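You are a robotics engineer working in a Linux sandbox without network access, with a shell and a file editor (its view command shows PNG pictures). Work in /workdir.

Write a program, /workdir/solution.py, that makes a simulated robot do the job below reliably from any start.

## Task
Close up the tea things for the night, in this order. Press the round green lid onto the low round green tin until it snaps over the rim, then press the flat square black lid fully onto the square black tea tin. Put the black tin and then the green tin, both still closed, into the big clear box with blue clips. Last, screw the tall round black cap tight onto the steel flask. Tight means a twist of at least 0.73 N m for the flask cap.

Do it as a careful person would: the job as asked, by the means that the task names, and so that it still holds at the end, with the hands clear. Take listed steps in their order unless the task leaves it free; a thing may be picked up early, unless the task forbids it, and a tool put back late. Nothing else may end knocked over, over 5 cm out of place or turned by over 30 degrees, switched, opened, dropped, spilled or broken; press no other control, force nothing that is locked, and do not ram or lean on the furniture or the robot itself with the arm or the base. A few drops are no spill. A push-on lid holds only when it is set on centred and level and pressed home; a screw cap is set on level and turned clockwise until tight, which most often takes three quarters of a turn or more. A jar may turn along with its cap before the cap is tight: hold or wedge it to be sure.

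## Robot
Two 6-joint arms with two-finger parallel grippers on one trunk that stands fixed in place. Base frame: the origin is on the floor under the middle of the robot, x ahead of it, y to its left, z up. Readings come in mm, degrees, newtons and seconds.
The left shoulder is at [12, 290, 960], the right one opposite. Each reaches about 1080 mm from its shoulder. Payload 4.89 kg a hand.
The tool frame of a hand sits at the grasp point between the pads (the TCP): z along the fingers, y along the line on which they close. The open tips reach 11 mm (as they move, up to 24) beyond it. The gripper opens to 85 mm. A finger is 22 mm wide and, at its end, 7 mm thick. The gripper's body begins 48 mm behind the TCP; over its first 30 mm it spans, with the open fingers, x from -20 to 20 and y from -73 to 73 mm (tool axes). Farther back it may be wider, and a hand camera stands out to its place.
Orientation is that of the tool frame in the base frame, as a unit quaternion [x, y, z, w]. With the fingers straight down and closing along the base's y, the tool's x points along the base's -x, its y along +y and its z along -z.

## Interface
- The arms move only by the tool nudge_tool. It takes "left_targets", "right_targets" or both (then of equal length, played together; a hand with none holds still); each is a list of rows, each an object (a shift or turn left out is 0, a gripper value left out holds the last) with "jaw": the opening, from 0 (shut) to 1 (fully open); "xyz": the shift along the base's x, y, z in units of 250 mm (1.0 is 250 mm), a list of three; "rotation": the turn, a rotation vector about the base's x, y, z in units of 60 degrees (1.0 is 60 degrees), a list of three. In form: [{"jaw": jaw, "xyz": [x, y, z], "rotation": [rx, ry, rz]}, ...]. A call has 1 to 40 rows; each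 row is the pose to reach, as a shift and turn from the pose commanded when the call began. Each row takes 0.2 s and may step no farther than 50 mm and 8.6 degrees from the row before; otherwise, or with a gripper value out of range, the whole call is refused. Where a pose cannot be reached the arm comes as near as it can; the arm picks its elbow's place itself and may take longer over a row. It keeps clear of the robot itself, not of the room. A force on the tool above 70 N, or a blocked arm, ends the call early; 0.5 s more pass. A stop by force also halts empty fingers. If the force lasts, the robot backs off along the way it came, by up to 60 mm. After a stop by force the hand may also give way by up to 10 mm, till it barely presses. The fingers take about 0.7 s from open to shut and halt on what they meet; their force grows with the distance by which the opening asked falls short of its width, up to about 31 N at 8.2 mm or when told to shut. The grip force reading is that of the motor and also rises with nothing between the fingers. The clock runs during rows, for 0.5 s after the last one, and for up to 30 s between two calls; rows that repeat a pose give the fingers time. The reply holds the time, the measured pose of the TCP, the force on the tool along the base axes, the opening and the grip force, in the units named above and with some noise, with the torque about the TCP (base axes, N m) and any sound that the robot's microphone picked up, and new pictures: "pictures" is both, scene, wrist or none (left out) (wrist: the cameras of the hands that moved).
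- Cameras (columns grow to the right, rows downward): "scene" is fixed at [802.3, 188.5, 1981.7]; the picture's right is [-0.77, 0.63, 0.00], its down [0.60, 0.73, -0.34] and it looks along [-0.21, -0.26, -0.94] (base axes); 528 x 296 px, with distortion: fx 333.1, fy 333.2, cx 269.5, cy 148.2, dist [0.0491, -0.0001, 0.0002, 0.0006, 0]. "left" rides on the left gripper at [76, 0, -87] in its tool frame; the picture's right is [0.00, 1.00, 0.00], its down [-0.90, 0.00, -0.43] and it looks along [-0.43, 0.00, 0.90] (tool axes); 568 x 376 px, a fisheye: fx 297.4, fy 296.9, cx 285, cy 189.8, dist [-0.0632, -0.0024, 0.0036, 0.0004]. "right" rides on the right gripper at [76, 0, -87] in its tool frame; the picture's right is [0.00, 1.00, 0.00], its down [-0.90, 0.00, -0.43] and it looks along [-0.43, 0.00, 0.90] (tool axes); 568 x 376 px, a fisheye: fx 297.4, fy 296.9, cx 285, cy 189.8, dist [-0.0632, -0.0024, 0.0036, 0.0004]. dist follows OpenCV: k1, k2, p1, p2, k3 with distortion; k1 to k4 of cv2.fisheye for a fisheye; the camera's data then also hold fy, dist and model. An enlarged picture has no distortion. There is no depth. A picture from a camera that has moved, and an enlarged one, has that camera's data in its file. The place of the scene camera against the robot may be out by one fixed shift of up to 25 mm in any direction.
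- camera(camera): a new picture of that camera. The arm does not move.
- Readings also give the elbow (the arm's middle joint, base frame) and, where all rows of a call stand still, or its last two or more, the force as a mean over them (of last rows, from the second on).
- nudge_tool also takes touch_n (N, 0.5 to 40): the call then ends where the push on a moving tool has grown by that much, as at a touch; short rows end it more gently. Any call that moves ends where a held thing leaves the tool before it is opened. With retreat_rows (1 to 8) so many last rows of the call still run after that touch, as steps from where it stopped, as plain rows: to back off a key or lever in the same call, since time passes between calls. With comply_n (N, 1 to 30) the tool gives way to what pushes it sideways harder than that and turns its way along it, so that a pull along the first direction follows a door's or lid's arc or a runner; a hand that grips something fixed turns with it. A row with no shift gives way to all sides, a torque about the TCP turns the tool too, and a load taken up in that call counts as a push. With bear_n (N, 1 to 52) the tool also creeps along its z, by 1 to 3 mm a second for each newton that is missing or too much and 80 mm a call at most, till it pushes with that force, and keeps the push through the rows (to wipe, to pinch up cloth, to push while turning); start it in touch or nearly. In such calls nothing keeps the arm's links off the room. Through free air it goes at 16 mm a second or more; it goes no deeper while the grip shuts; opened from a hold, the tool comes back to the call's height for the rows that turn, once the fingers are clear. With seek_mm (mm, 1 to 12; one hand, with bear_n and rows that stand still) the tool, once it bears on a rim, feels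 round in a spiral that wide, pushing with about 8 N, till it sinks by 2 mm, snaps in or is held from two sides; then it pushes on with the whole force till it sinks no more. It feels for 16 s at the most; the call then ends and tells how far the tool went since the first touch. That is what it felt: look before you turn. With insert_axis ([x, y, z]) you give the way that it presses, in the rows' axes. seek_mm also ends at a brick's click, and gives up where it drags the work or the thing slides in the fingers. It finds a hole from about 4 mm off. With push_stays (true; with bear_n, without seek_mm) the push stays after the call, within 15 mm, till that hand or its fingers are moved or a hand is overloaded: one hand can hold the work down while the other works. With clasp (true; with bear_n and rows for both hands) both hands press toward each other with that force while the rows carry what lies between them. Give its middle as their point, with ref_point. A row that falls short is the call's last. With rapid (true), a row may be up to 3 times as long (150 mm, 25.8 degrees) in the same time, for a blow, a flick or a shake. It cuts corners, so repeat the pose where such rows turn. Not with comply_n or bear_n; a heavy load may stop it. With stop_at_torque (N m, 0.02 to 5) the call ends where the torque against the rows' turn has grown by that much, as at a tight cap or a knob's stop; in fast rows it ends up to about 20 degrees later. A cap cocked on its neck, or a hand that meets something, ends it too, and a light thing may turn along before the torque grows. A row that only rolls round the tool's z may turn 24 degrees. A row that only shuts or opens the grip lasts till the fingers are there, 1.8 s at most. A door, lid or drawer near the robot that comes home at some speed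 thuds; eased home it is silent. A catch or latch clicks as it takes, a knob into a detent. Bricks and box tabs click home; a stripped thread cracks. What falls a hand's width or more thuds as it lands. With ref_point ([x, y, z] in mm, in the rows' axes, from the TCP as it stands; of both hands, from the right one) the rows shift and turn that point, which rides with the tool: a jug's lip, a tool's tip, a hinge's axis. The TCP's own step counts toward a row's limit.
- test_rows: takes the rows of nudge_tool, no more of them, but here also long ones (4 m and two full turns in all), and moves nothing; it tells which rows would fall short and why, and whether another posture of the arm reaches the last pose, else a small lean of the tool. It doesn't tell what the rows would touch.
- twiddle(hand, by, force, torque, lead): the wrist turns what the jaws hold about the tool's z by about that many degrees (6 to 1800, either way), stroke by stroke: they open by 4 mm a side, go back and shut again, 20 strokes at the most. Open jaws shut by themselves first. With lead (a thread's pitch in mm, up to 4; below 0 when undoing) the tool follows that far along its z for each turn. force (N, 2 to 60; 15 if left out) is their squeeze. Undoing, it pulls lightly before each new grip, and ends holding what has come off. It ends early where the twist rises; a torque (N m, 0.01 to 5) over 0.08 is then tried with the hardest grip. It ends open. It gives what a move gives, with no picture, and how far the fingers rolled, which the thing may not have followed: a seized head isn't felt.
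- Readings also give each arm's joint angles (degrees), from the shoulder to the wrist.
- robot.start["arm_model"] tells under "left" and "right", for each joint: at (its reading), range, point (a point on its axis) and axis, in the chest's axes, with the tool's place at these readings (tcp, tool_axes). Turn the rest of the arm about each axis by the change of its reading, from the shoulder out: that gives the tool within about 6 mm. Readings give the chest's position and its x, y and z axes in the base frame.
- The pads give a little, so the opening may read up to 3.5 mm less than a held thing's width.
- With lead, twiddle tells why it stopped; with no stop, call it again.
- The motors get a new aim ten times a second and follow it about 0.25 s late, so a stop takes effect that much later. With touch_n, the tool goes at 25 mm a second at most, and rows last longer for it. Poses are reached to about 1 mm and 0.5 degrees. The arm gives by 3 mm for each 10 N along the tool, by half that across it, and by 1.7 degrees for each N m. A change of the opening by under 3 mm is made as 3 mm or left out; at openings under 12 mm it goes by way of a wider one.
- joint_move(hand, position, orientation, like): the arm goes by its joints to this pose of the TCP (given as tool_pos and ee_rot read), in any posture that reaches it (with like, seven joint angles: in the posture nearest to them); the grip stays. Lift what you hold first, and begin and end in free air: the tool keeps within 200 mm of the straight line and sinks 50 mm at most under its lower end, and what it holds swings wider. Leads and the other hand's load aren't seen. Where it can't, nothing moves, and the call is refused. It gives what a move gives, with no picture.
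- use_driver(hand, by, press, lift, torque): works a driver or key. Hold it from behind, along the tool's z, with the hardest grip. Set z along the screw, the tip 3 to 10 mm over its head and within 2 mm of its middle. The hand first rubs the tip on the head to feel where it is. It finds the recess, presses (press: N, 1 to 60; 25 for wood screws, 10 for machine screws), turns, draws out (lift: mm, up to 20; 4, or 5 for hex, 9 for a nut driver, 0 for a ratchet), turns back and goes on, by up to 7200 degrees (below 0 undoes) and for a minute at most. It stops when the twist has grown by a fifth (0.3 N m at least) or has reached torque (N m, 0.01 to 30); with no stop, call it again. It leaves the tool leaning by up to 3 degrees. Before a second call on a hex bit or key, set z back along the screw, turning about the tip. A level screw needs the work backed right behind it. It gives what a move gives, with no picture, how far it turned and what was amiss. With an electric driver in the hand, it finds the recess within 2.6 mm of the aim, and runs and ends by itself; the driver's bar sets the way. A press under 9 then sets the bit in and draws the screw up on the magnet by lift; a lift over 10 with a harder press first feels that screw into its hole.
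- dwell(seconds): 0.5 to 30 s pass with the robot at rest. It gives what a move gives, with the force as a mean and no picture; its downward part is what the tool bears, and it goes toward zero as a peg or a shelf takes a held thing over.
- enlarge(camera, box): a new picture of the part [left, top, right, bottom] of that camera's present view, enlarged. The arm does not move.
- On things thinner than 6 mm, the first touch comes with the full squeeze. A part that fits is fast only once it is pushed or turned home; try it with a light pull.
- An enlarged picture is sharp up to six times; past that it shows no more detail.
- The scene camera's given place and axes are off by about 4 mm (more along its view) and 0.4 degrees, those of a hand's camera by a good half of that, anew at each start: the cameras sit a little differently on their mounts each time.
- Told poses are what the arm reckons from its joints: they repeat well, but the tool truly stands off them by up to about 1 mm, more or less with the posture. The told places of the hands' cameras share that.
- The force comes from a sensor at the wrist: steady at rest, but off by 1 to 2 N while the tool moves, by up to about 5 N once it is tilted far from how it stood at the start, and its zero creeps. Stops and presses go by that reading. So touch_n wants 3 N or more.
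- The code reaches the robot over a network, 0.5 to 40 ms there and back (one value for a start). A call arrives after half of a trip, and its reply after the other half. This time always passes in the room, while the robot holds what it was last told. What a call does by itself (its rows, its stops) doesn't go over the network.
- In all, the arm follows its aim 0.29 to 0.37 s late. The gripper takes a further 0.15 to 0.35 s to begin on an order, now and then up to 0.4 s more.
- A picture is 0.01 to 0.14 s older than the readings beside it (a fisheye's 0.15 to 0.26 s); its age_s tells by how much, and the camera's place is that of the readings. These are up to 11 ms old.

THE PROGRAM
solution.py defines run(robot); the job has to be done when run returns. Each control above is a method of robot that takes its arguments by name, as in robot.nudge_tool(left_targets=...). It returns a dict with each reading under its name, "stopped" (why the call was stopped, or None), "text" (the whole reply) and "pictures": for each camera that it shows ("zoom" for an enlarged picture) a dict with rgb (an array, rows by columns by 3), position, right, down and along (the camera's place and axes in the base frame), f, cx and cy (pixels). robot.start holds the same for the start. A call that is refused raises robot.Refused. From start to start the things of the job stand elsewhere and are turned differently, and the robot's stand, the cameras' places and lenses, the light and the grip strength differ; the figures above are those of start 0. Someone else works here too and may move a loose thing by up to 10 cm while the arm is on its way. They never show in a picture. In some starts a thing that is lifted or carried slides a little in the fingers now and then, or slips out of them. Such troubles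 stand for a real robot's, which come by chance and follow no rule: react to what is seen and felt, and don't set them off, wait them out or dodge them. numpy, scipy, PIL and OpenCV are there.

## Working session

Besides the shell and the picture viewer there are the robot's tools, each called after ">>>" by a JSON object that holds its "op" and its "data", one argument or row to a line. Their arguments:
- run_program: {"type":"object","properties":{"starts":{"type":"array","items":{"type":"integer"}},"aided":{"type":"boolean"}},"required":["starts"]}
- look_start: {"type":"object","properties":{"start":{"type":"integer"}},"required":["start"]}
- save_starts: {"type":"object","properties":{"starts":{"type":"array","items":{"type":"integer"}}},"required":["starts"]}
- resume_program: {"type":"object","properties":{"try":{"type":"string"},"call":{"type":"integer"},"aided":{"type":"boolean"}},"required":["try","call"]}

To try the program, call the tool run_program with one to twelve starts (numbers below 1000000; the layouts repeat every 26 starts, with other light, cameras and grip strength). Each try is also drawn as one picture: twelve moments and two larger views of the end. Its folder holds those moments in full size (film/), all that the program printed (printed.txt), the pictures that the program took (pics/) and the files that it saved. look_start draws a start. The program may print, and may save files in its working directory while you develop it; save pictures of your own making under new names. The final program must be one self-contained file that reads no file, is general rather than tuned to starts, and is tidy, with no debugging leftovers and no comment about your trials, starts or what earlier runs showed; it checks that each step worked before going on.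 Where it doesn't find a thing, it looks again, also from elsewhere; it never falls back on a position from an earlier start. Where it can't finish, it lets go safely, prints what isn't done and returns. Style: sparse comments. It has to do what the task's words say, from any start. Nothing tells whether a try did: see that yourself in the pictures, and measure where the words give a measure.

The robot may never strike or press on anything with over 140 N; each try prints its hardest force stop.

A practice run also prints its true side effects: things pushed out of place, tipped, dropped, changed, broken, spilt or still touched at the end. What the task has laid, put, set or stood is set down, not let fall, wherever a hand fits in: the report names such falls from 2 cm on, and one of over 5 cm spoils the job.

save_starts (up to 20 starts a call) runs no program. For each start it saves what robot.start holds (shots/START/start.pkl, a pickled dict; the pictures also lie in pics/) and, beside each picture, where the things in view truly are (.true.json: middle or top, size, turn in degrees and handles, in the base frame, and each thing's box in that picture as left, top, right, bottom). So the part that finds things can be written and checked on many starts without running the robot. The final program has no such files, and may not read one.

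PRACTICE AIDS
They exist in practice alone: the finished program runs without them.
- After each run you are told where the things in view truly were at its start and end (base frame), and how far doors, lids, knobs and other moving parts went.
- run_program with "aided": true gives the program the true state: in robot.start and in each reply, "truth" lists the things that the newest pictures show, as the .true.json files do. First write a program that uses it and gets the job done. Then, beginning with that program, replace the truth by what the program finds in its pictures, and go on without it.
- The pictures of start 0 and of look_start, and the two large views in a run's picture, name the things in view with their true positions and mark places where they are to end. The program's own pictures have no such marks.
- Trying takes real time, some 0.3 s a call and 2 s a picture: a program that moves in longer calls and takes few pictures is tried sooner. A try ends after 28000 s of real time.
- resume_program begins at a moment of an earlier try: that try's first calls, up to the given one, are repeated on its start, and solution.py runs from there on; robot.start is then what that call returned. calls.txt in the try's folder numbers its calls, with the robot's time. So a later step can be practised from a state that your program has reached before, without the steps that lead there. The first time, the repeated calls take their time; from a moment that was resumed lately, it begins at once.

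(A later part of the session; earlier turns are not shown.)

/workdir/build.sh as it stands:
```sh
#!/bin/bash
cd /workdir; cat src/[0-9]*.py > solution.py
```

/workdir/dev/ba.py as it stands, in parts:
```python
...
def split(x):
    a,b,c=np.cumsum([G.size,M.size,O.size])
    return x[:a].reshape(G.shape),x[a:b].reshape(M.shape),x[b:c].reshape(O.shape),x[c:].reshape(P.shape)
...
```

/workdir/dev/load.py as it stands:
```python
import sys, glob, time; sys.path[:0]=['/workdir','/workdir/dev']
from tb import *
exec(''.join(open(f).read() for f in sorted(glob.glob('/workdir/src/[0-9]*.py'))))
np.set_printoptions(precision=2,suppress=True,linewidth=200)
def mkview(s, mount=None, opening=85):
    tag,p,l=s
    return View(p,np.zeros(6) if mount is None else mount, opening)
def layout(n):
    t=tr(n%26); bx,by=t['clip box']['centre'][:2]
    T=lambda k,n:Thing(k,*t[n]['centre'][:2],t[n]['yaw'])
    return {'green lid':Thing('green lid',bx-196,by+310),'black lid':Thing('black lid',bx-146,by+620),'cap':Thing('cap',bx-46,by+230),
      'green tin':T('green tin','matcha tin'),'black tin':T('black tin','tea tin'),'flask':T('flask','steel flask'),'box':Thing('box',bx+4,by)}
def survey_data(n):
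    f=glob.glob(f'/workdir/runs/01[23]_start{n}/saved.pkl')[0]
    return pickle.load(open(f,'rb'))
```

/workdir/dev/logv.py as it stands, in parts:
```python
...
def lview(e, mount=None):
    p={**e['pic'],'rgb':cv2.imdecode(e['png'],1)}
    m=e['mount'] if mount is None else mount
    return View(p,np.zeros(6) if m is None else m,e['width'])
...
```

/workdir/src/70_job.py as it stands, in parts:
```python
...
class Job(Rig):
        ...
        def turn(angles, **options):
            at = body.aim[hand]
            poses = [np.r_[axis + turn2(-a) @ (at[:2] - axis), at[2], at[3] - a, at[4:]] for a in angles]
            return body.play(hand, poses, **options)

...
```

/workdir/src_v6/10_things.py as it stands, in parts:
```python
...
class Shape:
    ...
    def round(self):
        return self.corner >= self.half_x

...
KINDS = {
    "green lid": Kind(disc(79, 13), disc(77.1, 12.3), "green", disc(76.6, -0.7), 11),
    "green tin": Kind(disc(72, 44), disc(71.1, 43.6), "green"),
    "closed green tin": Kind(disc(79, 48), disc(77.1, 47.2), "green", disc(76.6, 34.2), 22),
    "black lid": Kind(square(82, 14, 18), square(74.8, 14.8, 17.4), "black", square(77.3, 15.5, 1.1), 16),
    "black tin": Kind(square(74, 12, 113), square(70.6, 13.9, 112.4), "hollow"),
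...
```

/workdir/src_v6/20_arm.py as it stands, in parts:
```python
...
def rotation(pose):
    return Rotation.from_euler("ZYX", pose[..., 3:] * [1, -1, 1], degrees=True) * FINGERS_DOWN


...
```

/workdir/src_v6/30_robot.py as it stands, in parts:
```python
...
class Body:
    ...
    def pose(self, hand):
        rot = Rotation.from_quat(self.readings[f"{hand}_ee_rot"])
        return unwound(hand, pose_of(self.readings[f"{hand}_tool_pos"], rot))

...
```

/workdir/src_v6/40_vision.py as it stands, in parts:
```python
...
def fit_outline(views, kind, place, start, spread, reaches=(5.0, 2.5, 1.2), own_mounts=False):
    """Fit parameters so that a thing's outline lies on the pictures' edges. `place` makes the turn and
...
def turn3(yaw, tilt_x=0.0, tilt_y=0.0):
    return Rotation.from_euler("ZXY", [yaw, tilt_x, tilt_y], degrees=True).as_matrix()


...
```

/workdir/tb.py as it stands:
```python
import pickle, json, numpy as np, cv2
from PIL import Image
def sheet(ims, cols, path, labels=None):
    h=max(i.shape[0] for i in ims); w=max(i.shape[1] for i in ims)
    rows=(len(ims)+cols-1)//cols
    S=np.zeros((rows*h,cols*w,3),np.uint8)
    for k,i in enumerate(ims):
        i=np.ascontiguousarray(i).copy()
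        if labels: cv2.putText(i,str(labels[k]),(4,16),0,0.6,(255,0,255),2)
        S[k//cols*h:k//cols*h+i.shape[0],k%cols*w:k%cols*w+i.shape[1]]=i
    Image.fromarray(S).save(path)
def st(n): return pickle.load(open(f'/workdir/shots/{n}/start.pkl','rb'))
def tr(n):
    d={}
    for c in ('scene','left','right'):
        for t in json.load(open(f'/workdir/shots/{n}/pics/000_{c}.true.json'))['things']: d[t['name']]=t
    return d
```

View /workdir/pics/a.png

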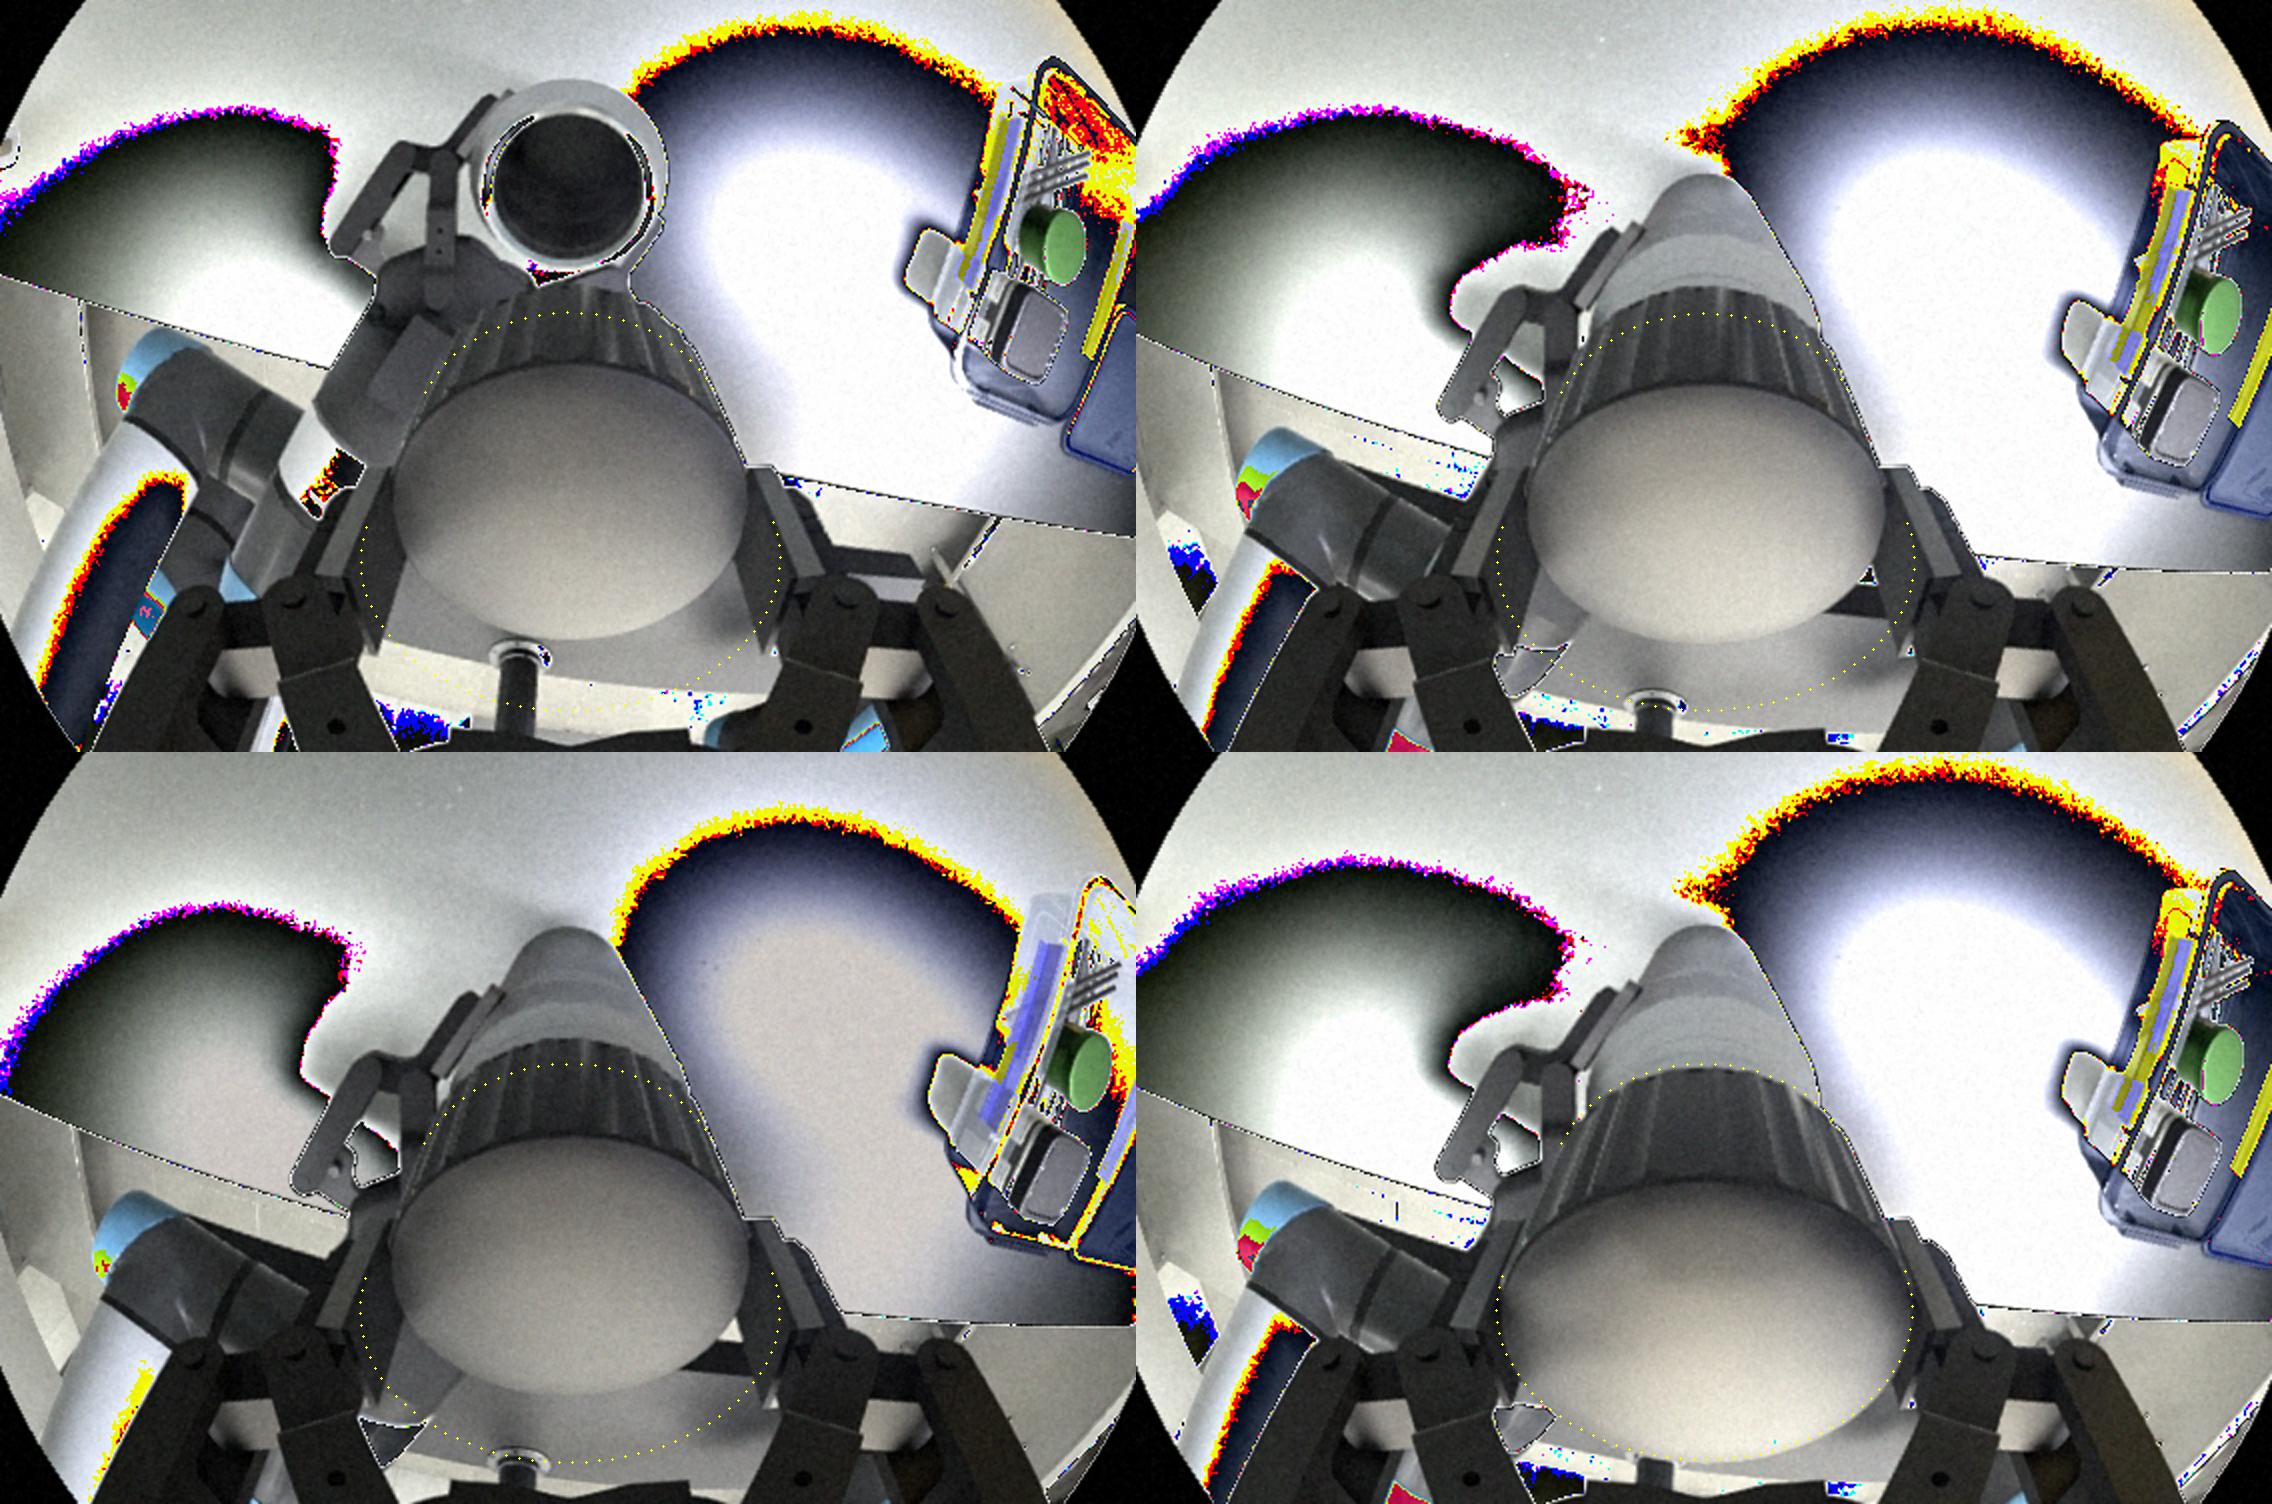

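```bash
cd /workdir/dev && cat > t43.py <<'E'
from logv import *
import sys
_fe=find_edges; POL=[True]
def find_edges(view,points,normals,tangents,reach,dark): return _fe(view,points,normals,tangents,reach,dark and POL[0])
import load; load.find_edges=find_edges
def best(e):
    h=e['hold']; view=lview(e); pose=e['pose']
    axes=rotation(pose).as_matrix(); turn,middle=h['turn'],h['middle']
    def place(p):
        t=turn3(0,0,p[2])@turn; m=middle-p[0]*turn[:,2]+[p[1],0,0]
        return axes@t, pose[:3]+axes@(m+[0,p[3],0])
    out=[]
    for pol in (True,False):
        POL[0]=pol
        fits=[fit_outline([view],h['origin']['kind'],place,[s,0,0,0],[6,.01,.01,.5],(5,2.5,1.0)) for s in (0,7,14)]
        p,q=max(fits,key=lambda f:f[1]-0.01*np.abs(f[0]).sum()); out+=[p[0],q]
    return out
logs=sorted(glob.glob('/workdir/runs/*/log.pkl'))[-45:]
rows=[]
for f in logs:
    for i,e in enumerate(pickle.load(open(f,'rb'))):
        if e.get('hold') and KINDS[e['hold']['origin']['kind']].colour=='black' and 'flask' not in e['hold']['origin']['kind']:
            r=best(e); rows.append((e['hold']['origin']['kind'],*r))
            if abs(r[0]-r[2])>1.2 or (r[1]>.55)!=(r[3]>.55): print(f.split('/')[-2],i,e['hold']['origin']['kind'],np.round(r,2))
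for k in set(r[0] for r in rows):
    a=np.array([r[1:] for r in rows if r[0]==k]); print(k,len(a),'pass',(a[:,1]>.55).mean(),(a[:,3]>.55).mean(),'meanq',a[:,1].mean(),a[:,3].mean())
E
time OMP_NUM_THREADS=1 timeout 400 python t43.py
```

```text
031_start121 37 cap [-1.23  0.45 -1.72  0.9 ]
031_start122 16 black lid [6.51 0.71 7.9  0.69]
031_start122 17 black lid [3.53 0.52 3.26 0.68]
031_start122 18 black lid [3.12 0.5  3.16 0.75]
031_start122 19 black lid [2.69 0.5  1.02 0.68]
031_start122 38 closed black tin [3.47 0.52 5.42 0.58]
031_start122 53 cap [-0.98  0.41 -1.39  0.83]
031_start123 25 closed black tin [6.01 0.51 5.83 0.57]
031_start123 26 closed black tin [-2.51  0.45  6.07  0.53]
031_start123 51 cap [ 3.78  0.35 12.32  0.47]
031_start123 52 cap [ 3.84  0.37 14.4   0.47]
031_start123 53 cap [ 3.82  0.36 12.37  0.46]
031_start123 56 cap [ 3.62  0.33 13.04  0.45]
031_start123 57 cap [ 4.35  0.62 -1.5   0.75]
031_start123 67 cap [-1.25  0.53 -1.17  0.61]
031_start123 68 cap [-0.9   0.5   3.46  0.51]
031_start123 69 cap [-1.81  0.46  3.18  0.51]
031_start123 70 cap [-0.9   0.5   3.27  0.47]
031_start123 71 cap [-0.3   0.52  3.44  0.55]
031_start123 72 cap [-1.8   0.47  3.32  0.49]
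031_start123 73 cap [-0.71  0.51  3.32  0.49]
031_start123 74 cap [-2.29  0.51  3.02  0.49]
031_start123 75 cap [-1.35  0.5   3.11  0.52]
031_start123 76 cap [0.59 0.51 3.66 0.59]
031_start123 77 cap [1.45 0.48 5.33 0.51]
032_start123 12 cap [ 3.84  0.59 -0.2   0.92]
032_start123 22 cap [-0.4   0.52 -0.25  0.89]
032_start123 23 cap [-3.99  0.48 -4.66  0.72]
033_start124 25 closed black tin [ 2.75  0.53 -0.79  0.83]
033_start124 26 closed black tin [ 3.05  0.62 -0.58  0.73]
033_start124 37 cap [-1.25  0.55 -1.23  0.92]
033_start124 38 cap [-1.43  0.47 -1.58  0.97]
033_start125 25 closed black tin [0.63 0.52 0.56 0.71]
033_start125 26 closed black tin [0.47 0.51 0.44 0.67]
033_start125 37 cap [-1.83  0.52 -1.78  0.83]
033_start125 38 cap [ 0.03  0.49 -1.59  0.79]
033_start126 25 closed black tin [13.7   0.37 11.15  0.37]
033_start126 37 cap [0.59 0.53 1.24 0.6 ]
033_start127 25 closed black tin [-0.3   0.51 -0.41  0.78]
033_start127 26 closed black tin [-0.42  0.51 -0.43  0.82]
033_start128 29 closed black tin [2.63 0.6  0.33 0.71]
033_start128 30 closed black tin [-2.15  0.44 -2.02  0.73]
033_start128 42 cap [ 1.53  0.42 -0.61  0.77]
033_start129 38 cap [0.01 0.52 0.51 0.93]
033_start131 26 closed black tin [-0.21  0.51 -0.24  0.84]
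033_start131 37 cap [-2.7   0.6  -1.47  0.68]
033_start132 25 closed black tin [-0.35  0.45 -0.4   0.85]
033_start132 26 closed black tin [-0.14  0.48 -0.18  0.74]
033_start132 37 cap [-0.5   0.5  -0.79  0.78]
033_start132 38 cap [-0.59  0.53 -0.8   0.95]
033_start133 16 black lid [9.9  0.7  6.73 0.9 ]
033_start133 29 closed black tin [0.82 0.54 0.78 0.8 ]
033_start133 30 closed black tin [0.76 0.49 0.76 0.74]
033_start134 25 closed black tin [0.62 0.45 0.59 0.63]
033_start134 26 closed black tin [0.79 0.45 0.74 0.63]
033_start134 37 cap [ 1.33  0.46 -1.42  0.57]
033_start134 38 cap [ 0.77  0.47 -1.33  0.73]
033_start135 25 closed black tin [-1.03  0.52  6.41  0.63]
033_start135 39 cap [-1.17  0.55 -1.03  0.82]
Traceback (most recent call last):
  File "/workdir/dev/t43.py", line 22, in <module>
    if e.get('hold') and KINDS[e['hold']['origin']['kind']].colour=='black' and 'flask' not in e['hold']['origin']['kind']:
                         ~~~~~^^^^^^^^^^^^^^^^^^^^^^^^^^^^^
KeyError: 'lying green tin'

real	0m19.056s
user	0m17.664s
sys	0m0.618s
```

```bash
cd /workdir && ./build.sh && rm -rf src_v7 && cp -r src src_v7 && md5sum solution.py && python -m pyflakes solution.py 2>&1 | head
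```

```text
bda5f5788decc09437c6470883cf5234  solution.py
python3.13: No module named pyflakes
```

>>> {"op": "run_program", "data": {
  "starts": [208,209,210,211]
}}

```text
start 208: the program ran to its end; ended at 516 s after 269 calls; force stops 0; side effects: none; picture: runs/052_start208/film.png
truly, at the start (base frame, mm): matcha tin middle [563.0, 86.0, 872.0], turned -176.0 degrees; tea tin middle [753.0, 196.0, 906.0], turned 65.0 degrees; clip box middle [796.0, -350.0, 900.0], turned -90.0 degrees; steel flask middle [939.0, -90.0, 990.0], turned 61.0 degrees
truly, at the end (base frame, mm): matcha tin middle [804.0, -374.0, 883.0], turned -101.0 degrees; tea tin middle [711.0, -304.0, 910.0], turned 89.0 degrees; clip box middle [796.0, -350.0, 900.0], turned -90.0 degrees; steel flask middle [938.0, -90.0, 990.0], turned 61.0 degrees
truly, parts that move: left box clip turns from 0 (shut) to 198 (open) degrees: 196.7 at the start, 196.7 to 196.7 on the way, 196.7 at the end; middle bench drawer slides from 0 (shut) to 340 (open) mm: 0 at the start, 0 to 0 on the way, 0 at the end; left bench drawer slides from 0 (shut) to 340 (open) mm: 0 at the start, 0 to 0 on the way, 0 at the end; right box clip turns from 0 (shut) to 198 (open) degrees: 196.7 at the start, 196.7 to 196.7 on the way, 196.7 at the end
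Done.

start 209: the program ran to its end; ended at 526 s after 274 calls; force stops 0; side effects: none; picture: runs/052_start209/film.png
truly, at the start (base frame, mm): matcha tin middle [516.0, 189.0, 872.0], turned -163.0 degrees; tea tin middle [773.0, 457.0, 906.0], turned -29.0 degrees; clip box middle [696.0, -300.0, 900.0], turned -90.0 degrees; steel flask middle [837.0, 8.0, 990.0], turned 176.0 degrees
truly, at the end (base frame, mm): matcha tin middle [702.0, -324.0, 883.0], turned -103.0 degrees; tea tin middle [610.0, -254.0, 910.0], turned -89.0 degrees; clip box middle [696.0, -300.0, 900.0], turned -90.0 degrees; steel flask middle [841.0, 7.0, 990.0], turned 172.0 degrees
truly, parts that move: left box clip turns from 0 (shut) to 198 (open) degrees: 196.7 at the start, 196.7 to 196.7 on the way, 196.7 at the end; right box clip turns from 0 (shut) to 198 (open) degrees: 196.7 at the start, 196.7 to 196.7 on the way, 196.7 at the end
Done.

start 210: the program ran to its end; ended at 532 s after 278 calls; force stops 0; side effects: none; picture: runs/052_start210/film.png
truly, at the start (base frame, mm): matcha tin middle [588.0, 125.0, 872.0], turned 170.0 degrees; tea tin middle [734.0, 266.0, 906.0], turned 30.0 degrees; clip box middle [746.0, -300.0, 900.0], turned -90.0 degrees; steel flask middle [992.0, 124.0, 990.0], turned 136.0 degrees; lid middle [600.0, 320.0, 859.0], turned -90.0 degrees; matcha tin lid middle [550.0, 10.0, 856.0], turned -90.0 degrees
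truly, at the end (base frame, mm): matcha tin middle [757.0, -325.0, 883.0], turned -116.0 degrees; tea tin middle [660.0, -256.0, 910.0], turned -90.0 degrees; clip box middle [746.0, -300.0, 900.0], turned -90.0 degrees; steel flask middle [1001.0, 124.0, 990.0], turned 135.0 degrees
truly, parts that move: left box clip turns from 0 (shut) to 198 (open) degrees: 196.7 at the start, 196.7 to 196.7 on the way, 196.7 at the end; right box clip turns from 0 (shut) to 198 (open) degrees: 196.7 at the start, 196.7 to 196.7 on the way, 196.7 at the end
Done.

start 211: the program ran to its end; ended at 536 s after 281 calls; force stops 0; side effects: none; picture: runs/052_start211/film.png
truly, at the start (base frame, mm): matcha tin middle [497.0, 200.0, 872.0], turned -100.0 degrees; tea tin middle [731.0, 336.0, 906.0], turned -26.0 degrees; clip box middle [746.0, -300.0, 900.0], turned -90.0 degrees; steel flask middle [994.0, 52.0, 990.0], turned -5.0 degrees; lid middle [600.0, 320.0, 859.0], turned -90.0 degrees
truly, at the end (base frame, mm): matcha tin middle [759.0, -324.0, 883.0], turned -39.0 degrees; tea tin middle [661.0, -256.0, 910.0], turned -90.0 degrees; clip box middle [746.0, -300.0, 900.0], turned -90.0 degrees; steel flask middle [995.0, 53.0, 990.0], turned -4.0 degrees
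truly, parts that move: left box clip turns from 0 (shut) to 198 (open) degrees: 196.7 at the start, 196.7 to 196.7 on the way, 196.7 at the end; right box clip turns from 0 (shut) to 198 (open) degrees: 196.7 at the start, 196.7 to 196.7 on the way, 196.7 at the end; middle bench drawer slides from 0 (shut) to 340 (open) mm: 0 at the start, 0 to 0 on the way, 0 at the end; left bench drawer slides from 0 (shut) to 340 (open) mm: 0 at the start, 0 to 0 on the way, 0 at the end
Done.
```

>>> {"op": "run_program", "data": {
  "starts": [212,213,214,215,216,217,218,219]
}}

```text
start 212: the program ran to its end; ended at 535 s after 273 calls; force stops 0; side effects: none; picture: runs/053_start212/film.png
truly, at the start (base frame, mm): matcha tin middle [568.0, 69.0, 872.0], turned 169.0 degrees; tea tin middle [785.0, 203.0, 906.0], turned 172.0 degrees; clip box middle [596.0, -300.0, 900.0], turned -90.0 degrees; steel flask middle [916.0, -68.0, 990.0], turned 98.0 degrees; left box clip middle [600.0, -186.0, 922.0], turned to 196.7 degrees (shut 0.0, open 198.0); flask cap middle [550.0, -70.0, 873.0], turned -90.0 degrees; china spoon middle [528.0, -336.0, 859.0], turned 178.0 degrees; right box clip middle [600.0, -413.0, 922.0], turned to 196.7 degrees (shut 0.0, open 198.0); matcha tin lid middle [400.0, 10.0, 856.0], turned -90.0 degrees; paper-wrapped straw middle [622.0, -299.0, 857.0], turned 0.0 degrees; black straw middle [647.0, -302.0, 864.0], turned -52.0 degrees; black straw middle [633.0, -313.0, 857.0], turned 2.0 degrees
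truly, at the end (base frame, mm): matcha tin middle [608.0, -323.0, 883.0], turned 64.0 degrees; tea tin middle [511.0, -255.0, 910.0], turned 91.0 degrees; clip box middle [596.0, -300.0, 900.0], turned -90.0 degrees; steel flask middle [917.0, -69.0, 990.0], turned 99.0 degrees; whisk tube lid middle [450.0, 850.0, 949.0], turned -90.0 degrees
truly, parts that move: left box clip turns from 0 (shut) to 198 (open) degrees: 196.7 at the start, 196.7 to 196.7 on the way, 196.7 at the end; right box clip turns from 0 (shut) to 198 (open) degrees: 196.7 at the start, 196.7 to 196.7 on the way, 196.7 at the end
Done.

start 213: the program ran to its end; ended at 522 s after 272 calls; force stops 0; side effects: none; picture: runs/053_start213/film.png
truly, at the start (base frame, mm): matcha tin middle [608.0, 137.0, 872.0], turned -92.0 degrees; tea tin middle [603.0, -2.0, 906.0], turned 57.0 degrees; clip box middle [646.0, -350.0, 900.0], turned -90.0 degrees; steel flask middle [982.0, -71.0, 990.0], turned 55.0 degrees; left box clip middle [650.0, -236.0, 922.0], turned to 196.7 degrees (shut 0.0, open 198.0); lid middle [500.0, 270.0, 859.0], turned -90.0 degrees; right box clip middle [650.0, -463.0, 922.0], turned to 196.7 degrees (shut 0.0, open 198.0); china spoon middle [578.0, -386.0, 859.0], turned 178.0 degrees; flask cap middle [600.0, -120.0, 873.0], turned -90.0 degrees; paper-wrapped straw middle [672.0, -349.0, 857.0], turned 0.0 degrees; black straw middle [697.0, -352.0, 864.0], turned -52.0 degrees; black straw middle [683.0, -363.0, 857.0], turned 2.0 degrees; paper-wrapped straw middle [675.0, -393.0, 857.0], turned 11.0 degrees; black straw middle [710.0, -350.0, 864.0], turned -50.0 degrees; paper-wrapped straw middle [678.0, -407.0,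 857.0], turned 11.0 degrees
truly, at the end (base frame, mm): matcha tin middle [658.0, -373.0, 883.0], turned -17.0 degrees; tea tin middle [561.0, -305.0, 910.0], turned 90.0 degrees; clip box middle [646.0, -350.0, 900.0], turned -90.0 degrees; steel flask middle [985.0, -72.0, 990.0], turned 53.0 degrees
truly, parts that move: left box clip turns from 0 (shut) to 198 (open) degrees: 196.7 at the start, 196.7 to 196.7 on the way, 196.7 at the end; right box clip turns from 0 (shut) to 198 (open) degrees: 196.7 at the start, 196.7 to 196.7 on the way, 196.7 at the end; middle bench drawer slides from 0 (shut) to 340 (open) mm: 0 at the start, 0 to 0 on the way, 0 at the end
Done.

start 214: the program ran to its end; ended at 541 s after 277 calls; force stops 0; side effects: none; picture: runs/053_start214/film.png
truly, at the start (base frame, mm): matcha tin middle [504.0, 119.0, 872.0], turned -180.0 degrees; tea tin middle [770.0, 270.0, 906.0], turned 170.0 degrees; clip box middle [796.0, -300.0, 900.0], turned -90.0 degrees; steel flask middle [898.0, 214.0, 990.0], turned 10.0 degrees
truly, at the end (base frame, mm): matcha tin middle [804.0, -324.0, 883.0], turned -120.0 degrees; clip box middle [796.0, -300.0, 900.0], turned -90.0 degrees; steel flask middle [901.0, 213.0, 990.0], turned 8.0 degrees
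truly, parts that move: left box clip turns from 0 (shut) to 198 (open) degrees: 196.7 at the start, 196.7 to 196.7 on the way, 196.7 at the end; right box clip turns from 0 (shut) to 198 (open) degrees: 196.7 at the start, 196.7 to 196.7 on the way, 196.7 at the end; middle bench drawer slides from 0 (shut) to 340 (open) mm: 0 at the start, 0 to 0 on the way, 0 at the end; left bench drawer slides from 0 (shut) to 340 (open) mm: 0 at the start, 0 to 0 on the way, 0 at the end
Done.

start 215: the program ran to its end; ended at 986 s after 440 calls; force stops 0; side effects: none; picture: runs/053_start215/film.png
truly, at the start (base frame, mm): matcha tin middle [644.0, 205.0, 872.0], turned -116.0 degrees; tea tin middle [777.0, 102.0, 906.0], turned -28.0 degrees; clip box middle [846.0, -250.0, 900.0], turned -90.0 degrees; steel flask middle [917.0, 88.0, 990.0], turned 60.0 degrees
truly, at the end (base frame, mm): matcha tin middle [856.0, -273.0, 883.0], turned -41.0 degrees; tea tin middle [762.0, -205.0, 910.0], turned 0.0 degrees; clip box middle [846.0, -250.0, 900.0], turned -90.0 degrees; steel flask middle [920.0, 87.0, 990.0], turned 54.0 degrees
truly, parts that move: left box clip turns from 0 (shut) to 198 (open) degrees: 196.7 at the start, 196.7 to 196.7 on the way, 196.7 at the end; right box clip turns from 0 (shut) to 198 (open) degrees: 196.7 at the start, 196.7 to 196.7 on the way, 196.7 at the end; middle bench drawer slides from 0 (shut) to 340 (open) mm: 0 at the start, 0 to 0 on the way, 0 at the end; left bench drawer slides from 0 (shut) to 340 (open) mm: 0 at the start, 0 to 0 on the way, 0 at the end
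Trouble: the left arm was stopped in row 13 (left hand): the held thing left the tool; the commanded pose is now the measured one.
Trouble: the left arm was stopped in row 6 (left hand): the held thing left the tool; the commanded pose is now the measured one.
Done.

start 216: the program ran to its end; ended at 614 s after 303 calls; force stops 0; side effects: none; picture: runs/053_start216/film.png
truly, at the start (base frame, mm): matcha tin middle [837.0, 194.0, 872.0], turned 107.0 degrees; tea tin middle [944.0, 92.0, 906.0], turned -71.0 degrees; clip box middle [796.0, -350.0, 900.0], turned -90.0 degrees; steel flask middle [928.0, -121.0, 990.0], turned -121.0 degrees
truly, at the end (base frame, mm): matcha tin middle [802.0, -373.0, 883.0], turned -73.0 degrees; tea tin middle [711.0, -305.0, 910.0], turned 1.0 degrees; clip box middle [796.0, -350.0, 900.0], turned -90.0 degrees; steel flask middle [929.0, -121.0, 990.0], turned -120.0 degrees
truly, parts that move: left box clip turns from 0 (shut) to 198 (open) degrees: 196.7 at the start, 196.7 to 196.7 on the way, 196.7 at the end; middle bench drawer slides from 0 (shut) to 340 (open) mm: 0 at the start, 0 to 0 on the way, 0 at the end; left bench drawer slides from 0 (shut) to 340 (open) mm: 0 at the start, 0 to 0 on the way, 0 at the end; right box clip turns from 0 (shut) to 198 (open) degrees: 196.7 at the start, 196.7 to 196.7 on the way, 196.7 at the end
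Done.

start 217: the program ran to its end; ended at 513 s after 253 calls; force stops 0; side effects: none; picture: runs/053_start217/film.png
truly, at the start (base frame, mm): matcha tin middle [590.0, 214.0, 872.0], turned 123.0 degrees; tea tin middle [857.0, 186.0, 906.0], turned -143.0 degrees; clip box middle [596.0, -300.0, 900.0], turned -90.0 degrees; steel flask middle [885.0, 27.0, 990.0], turned -24.0 degrees; matcha tin lid middle [400.0, 10.0, 856.0], turned -90.0 degrees; left box clip middle [600.0, -187.0, 922.0], turned to 196.7 degrees (shut 0.0, open 198.0); flask cap middle [550.0, -70.0, 873.0], turned -90.0 degrees; lid middle [450.0, 320.0, 859.0], turned -90.0 degrees
truly, at the end (base frame, mm): matcha tin middle [608.0, -325.0, 883.0], turned -176.0 degrees; tea tin middle [513.0, -255.0, 910.0], turned -90.0 degrees; clip box middle [596.0, -300.0, 900.0], turned -90.0 degrees; steel flask middle [893.0, 29.0, 990.0], turned -23.0 degrees
truly, parts that move: left box clip turns from 0 (shut) to 198 (open) degrees: 196.7 at the start, 196.7 to 196.7 on the way, 196.7 at the end; right box clip turns from 0 (shut) to 198 (open) degrees: 196.7 at the start, 196.7 to 196.7 on the way, 196.7 at the end
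Done.

start 218: the program ran to its end; ended at 530 s after 273 calls; force stops 0; side effects: none; picture: runs/053_start218/film.png
truly, at the start (base frame, mm): matcha tin middle [574.0, 307.0, 872.0], turned 0.0 degrees; tea tin middle [603.0, 217.0, 906.0], turned 6.0 degrees; clip box middle [596.0, -300.0, 900.0], turned -90.0 degrees; steel flask middle [935.0, 11.0, 990.0], turned 47.0 degrees; matcha tin lid middle [400.0, 10.0, 856.0], turned -90.0 degrees; flask cap middle [550.0, -70.0, 873.0], turned -90.0 degrees; left box clip middle [600.0, -187.0, 922.0], turned to 196.7 degrees (shut 0.0, open 198.0); lid middle [450.0, 320.0, 859.0], turned -90.0 degrees
truly, at the end (base frame, mm): matcha tin middle [603.0, -323.0, 883.0], turned 60.0 degrees; tea tin middle [511.0, -254.0, 910.0], turned 90.0 degrees; clip box middle [596.0, -300.0, 900.0], turned -90.0 degrees; steel flask middle [936.0, 11.0, 990.0], turned 47.0 degrees
truly, parts that move: left box clip turns from 0 (shut) to 198 (open) degrees: 196.7 at the start, 196.7 to 196.7 on the way, 196.7 at the end; right box clip turns from 0 (shut) to 198 (open) degrees: 196.7 at the start, 196.7 to 196.7 on the way, 196.7 at the end
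Done.

start 219: the program ran to its end; ended at 566 s after 291 calls; force stops 0; side effects: none; picture: runs/053_start219/film.png
truly, at the start (base frame, mm): matcha tin middle [505.0, 297.0, 872.0], turned -8.0 degrees; tea tin middle [881.0, 481.0, 906.0], turned 44.0 degrees; clip box middle [796.0, -250.0, 900.0], turned -90.0 degrees; steel flask middle [873.0, 194.0, 990.0], turned -42.0 degrees
truly, at the end (base frame, mm): matcha tin middle [806.0, -275.0, 883.0], turned 52.0 degrees; tea tin middle [712.0, -204.0, 910.0], turned -89.0 degrees; clip box middle [796.0, -250.0, 900.0], turned -90.0 degrees; steel flask middle [880.0, 196.0, 990.0], turned -38.0 degrees
truly, parts that move: left box clip turns from 0 (shut) to 198 (open) degrees: 196.7 at the start, 196.7 to 196.7 on the way, 196.7 at the end; right box clip turns from 0 (shut) to 198 (open) degrees: 196.7 at the start, 196.7 to 196.7 on the way, 196.7 at the end; middle bench drawer slides from 0 (shut) to 340 (open) mm: 0 at the start, 0 to 0 on the way, 0 at the end; left bench drawer slides from 0 (shut) to 340 (open) mm: 0 at the start, 0 to 0 on the way, 0 at the end
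Done.
```

```bash
cd /workdir; cat dev/ends2.py
```

```text
import cv2,glob,json,sys,numpy as np
run=sys.argv[1]; tiles=[]
for d in sorted(glob.glob(f'/workdir/runs/{run}_start*')):
    js=[(f,json.load(open(f))) for f in sorted(glob.glob(d+'/pics/*.json')) if 'scene' not in f]
    # the last close look into the box: camera low, at y < -150
    def hit(c): p,a=np.array(c['position']),np.array(c['along']); return p+a*(900-p[2])/a[2]
    f=[f for f,c in js if c['position'][2]<1180 and c['along'][2]<-0.6 and hit(c)[1]<-190 and hit(c)[0]>500][-1]
    a=cv2.imread(f[:-5]+'.png')[0:300,110:460]
    a=np.clip(a*(150/np.percentile(a,70)),0,255).astype(np.uint8)
    b=cv2.imread(sorted(glob.glob(d+'/film/*'))[-1]); b=cv2.resize(np.clip(b*1.4,0,255).astype(np.uint8),(480,300),interpolation=cv2.INTER_AREA)
    t=np.hstack([a,b]); cv2.putText(t,d.split('start')[-1],(5,20),0,0.7,(0,255,255),2); tiles.append(t)
while len(tiles)%2: tiles.append(0*tiles[0])
cv2.imwrite('/workdir/pics/a.png',np.vstack([np.hstack(tiles[i:i+2]) for i in range(0,len(tiles),2)]))
```

```bash
cd /workdir; rm -f pics/a.png; python dev/ends2.py '05[23]' && ls -la pics/a.png; ls runs/053_start215/film runs/053_start215/pics | head -150 | tr '\n' ' '
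```

```text
-rw-r--r-- 1 agent agent 3995442 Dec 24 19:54 pics/a.png
runs/053_start215/film: 00_0s.png 01_40s.png 02_75s.png 03_110s.png 04_157s.png 05_230s.png 06_295s.png 07_412s.png 08_583s.png 09_776s.png 10_862s.png 11_986s.png  runs/053_start215/pics: 000_left.json 000_left.png 000_right.json 000_right.png 000_scene.json 000_scene.png 005_right.json 005_right.png 008_right.json 008_right.png 012_right.json 012_right.png 018_left.json 018_left.png 020_left.json 020_left.png 024_left.json 024_left.png 028_left.json 028_left.png 031_left.json 031_left.png 033_left.json 033_left.png 036_left.json 036_left.png 038_left.json 038_left.png 046_left.json 046_left.png 049_left.json 049_left.png 063_left.json 063_left.png 073_left.json 073_left.png 082_left.json 082_left.png 085_left.json 085_left.png 095_left.json 095_left.png 107_right.json 107_right.png 109_right.json 109_right.png 111_right.json 111_right.png 114_right.json 114_right.png 117_right.json 117_right.png 120_right.json 120_right.png 122_right.json 122_right.png 132_right.json 132_right.png 135_right.json 135_right.png 147_right.json 147_right.png 149_right.json 149_right.png 152_right.json 152_right.png 163_right.json 163_right.png 165_right.json 165_right.png 176_right.json 176_right.png 178_right.json 178_right.png 182_left.json 182_left.png 193_left.json 193_left.png 205_right.json 205_right.png 208_right.json 208_right.png 229_right.json 229_right.png 233_right.json 233_right.png 269_left.json 269_left.png 284_right.json 284_right.png 286_right.json 286_right.png 290_right.json 290_right.png 294_left.json 294_left.png 296_left.json 296_left.png 299_left.json 299_left.png 302_left.json 302_left.png 309_left.json 309_left.png 320_left.json 320_left.png 326_left.json 326_left.png 346_right.json 346_right.png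 348_right.json 348_right.png 351_right.json 351_right.png 355_left.json 355_left.png 357_left.json 357_left.png 360_left.json 360_left.png 364_left.json 364_left.png 366_left.json 366_left.png 378_left.json 378_left.png 385_left.json 385_left.png 406_left.json 406_left.png 416_right.json 416_right.png 419_right.json 419_right.png 429_left.json 
```

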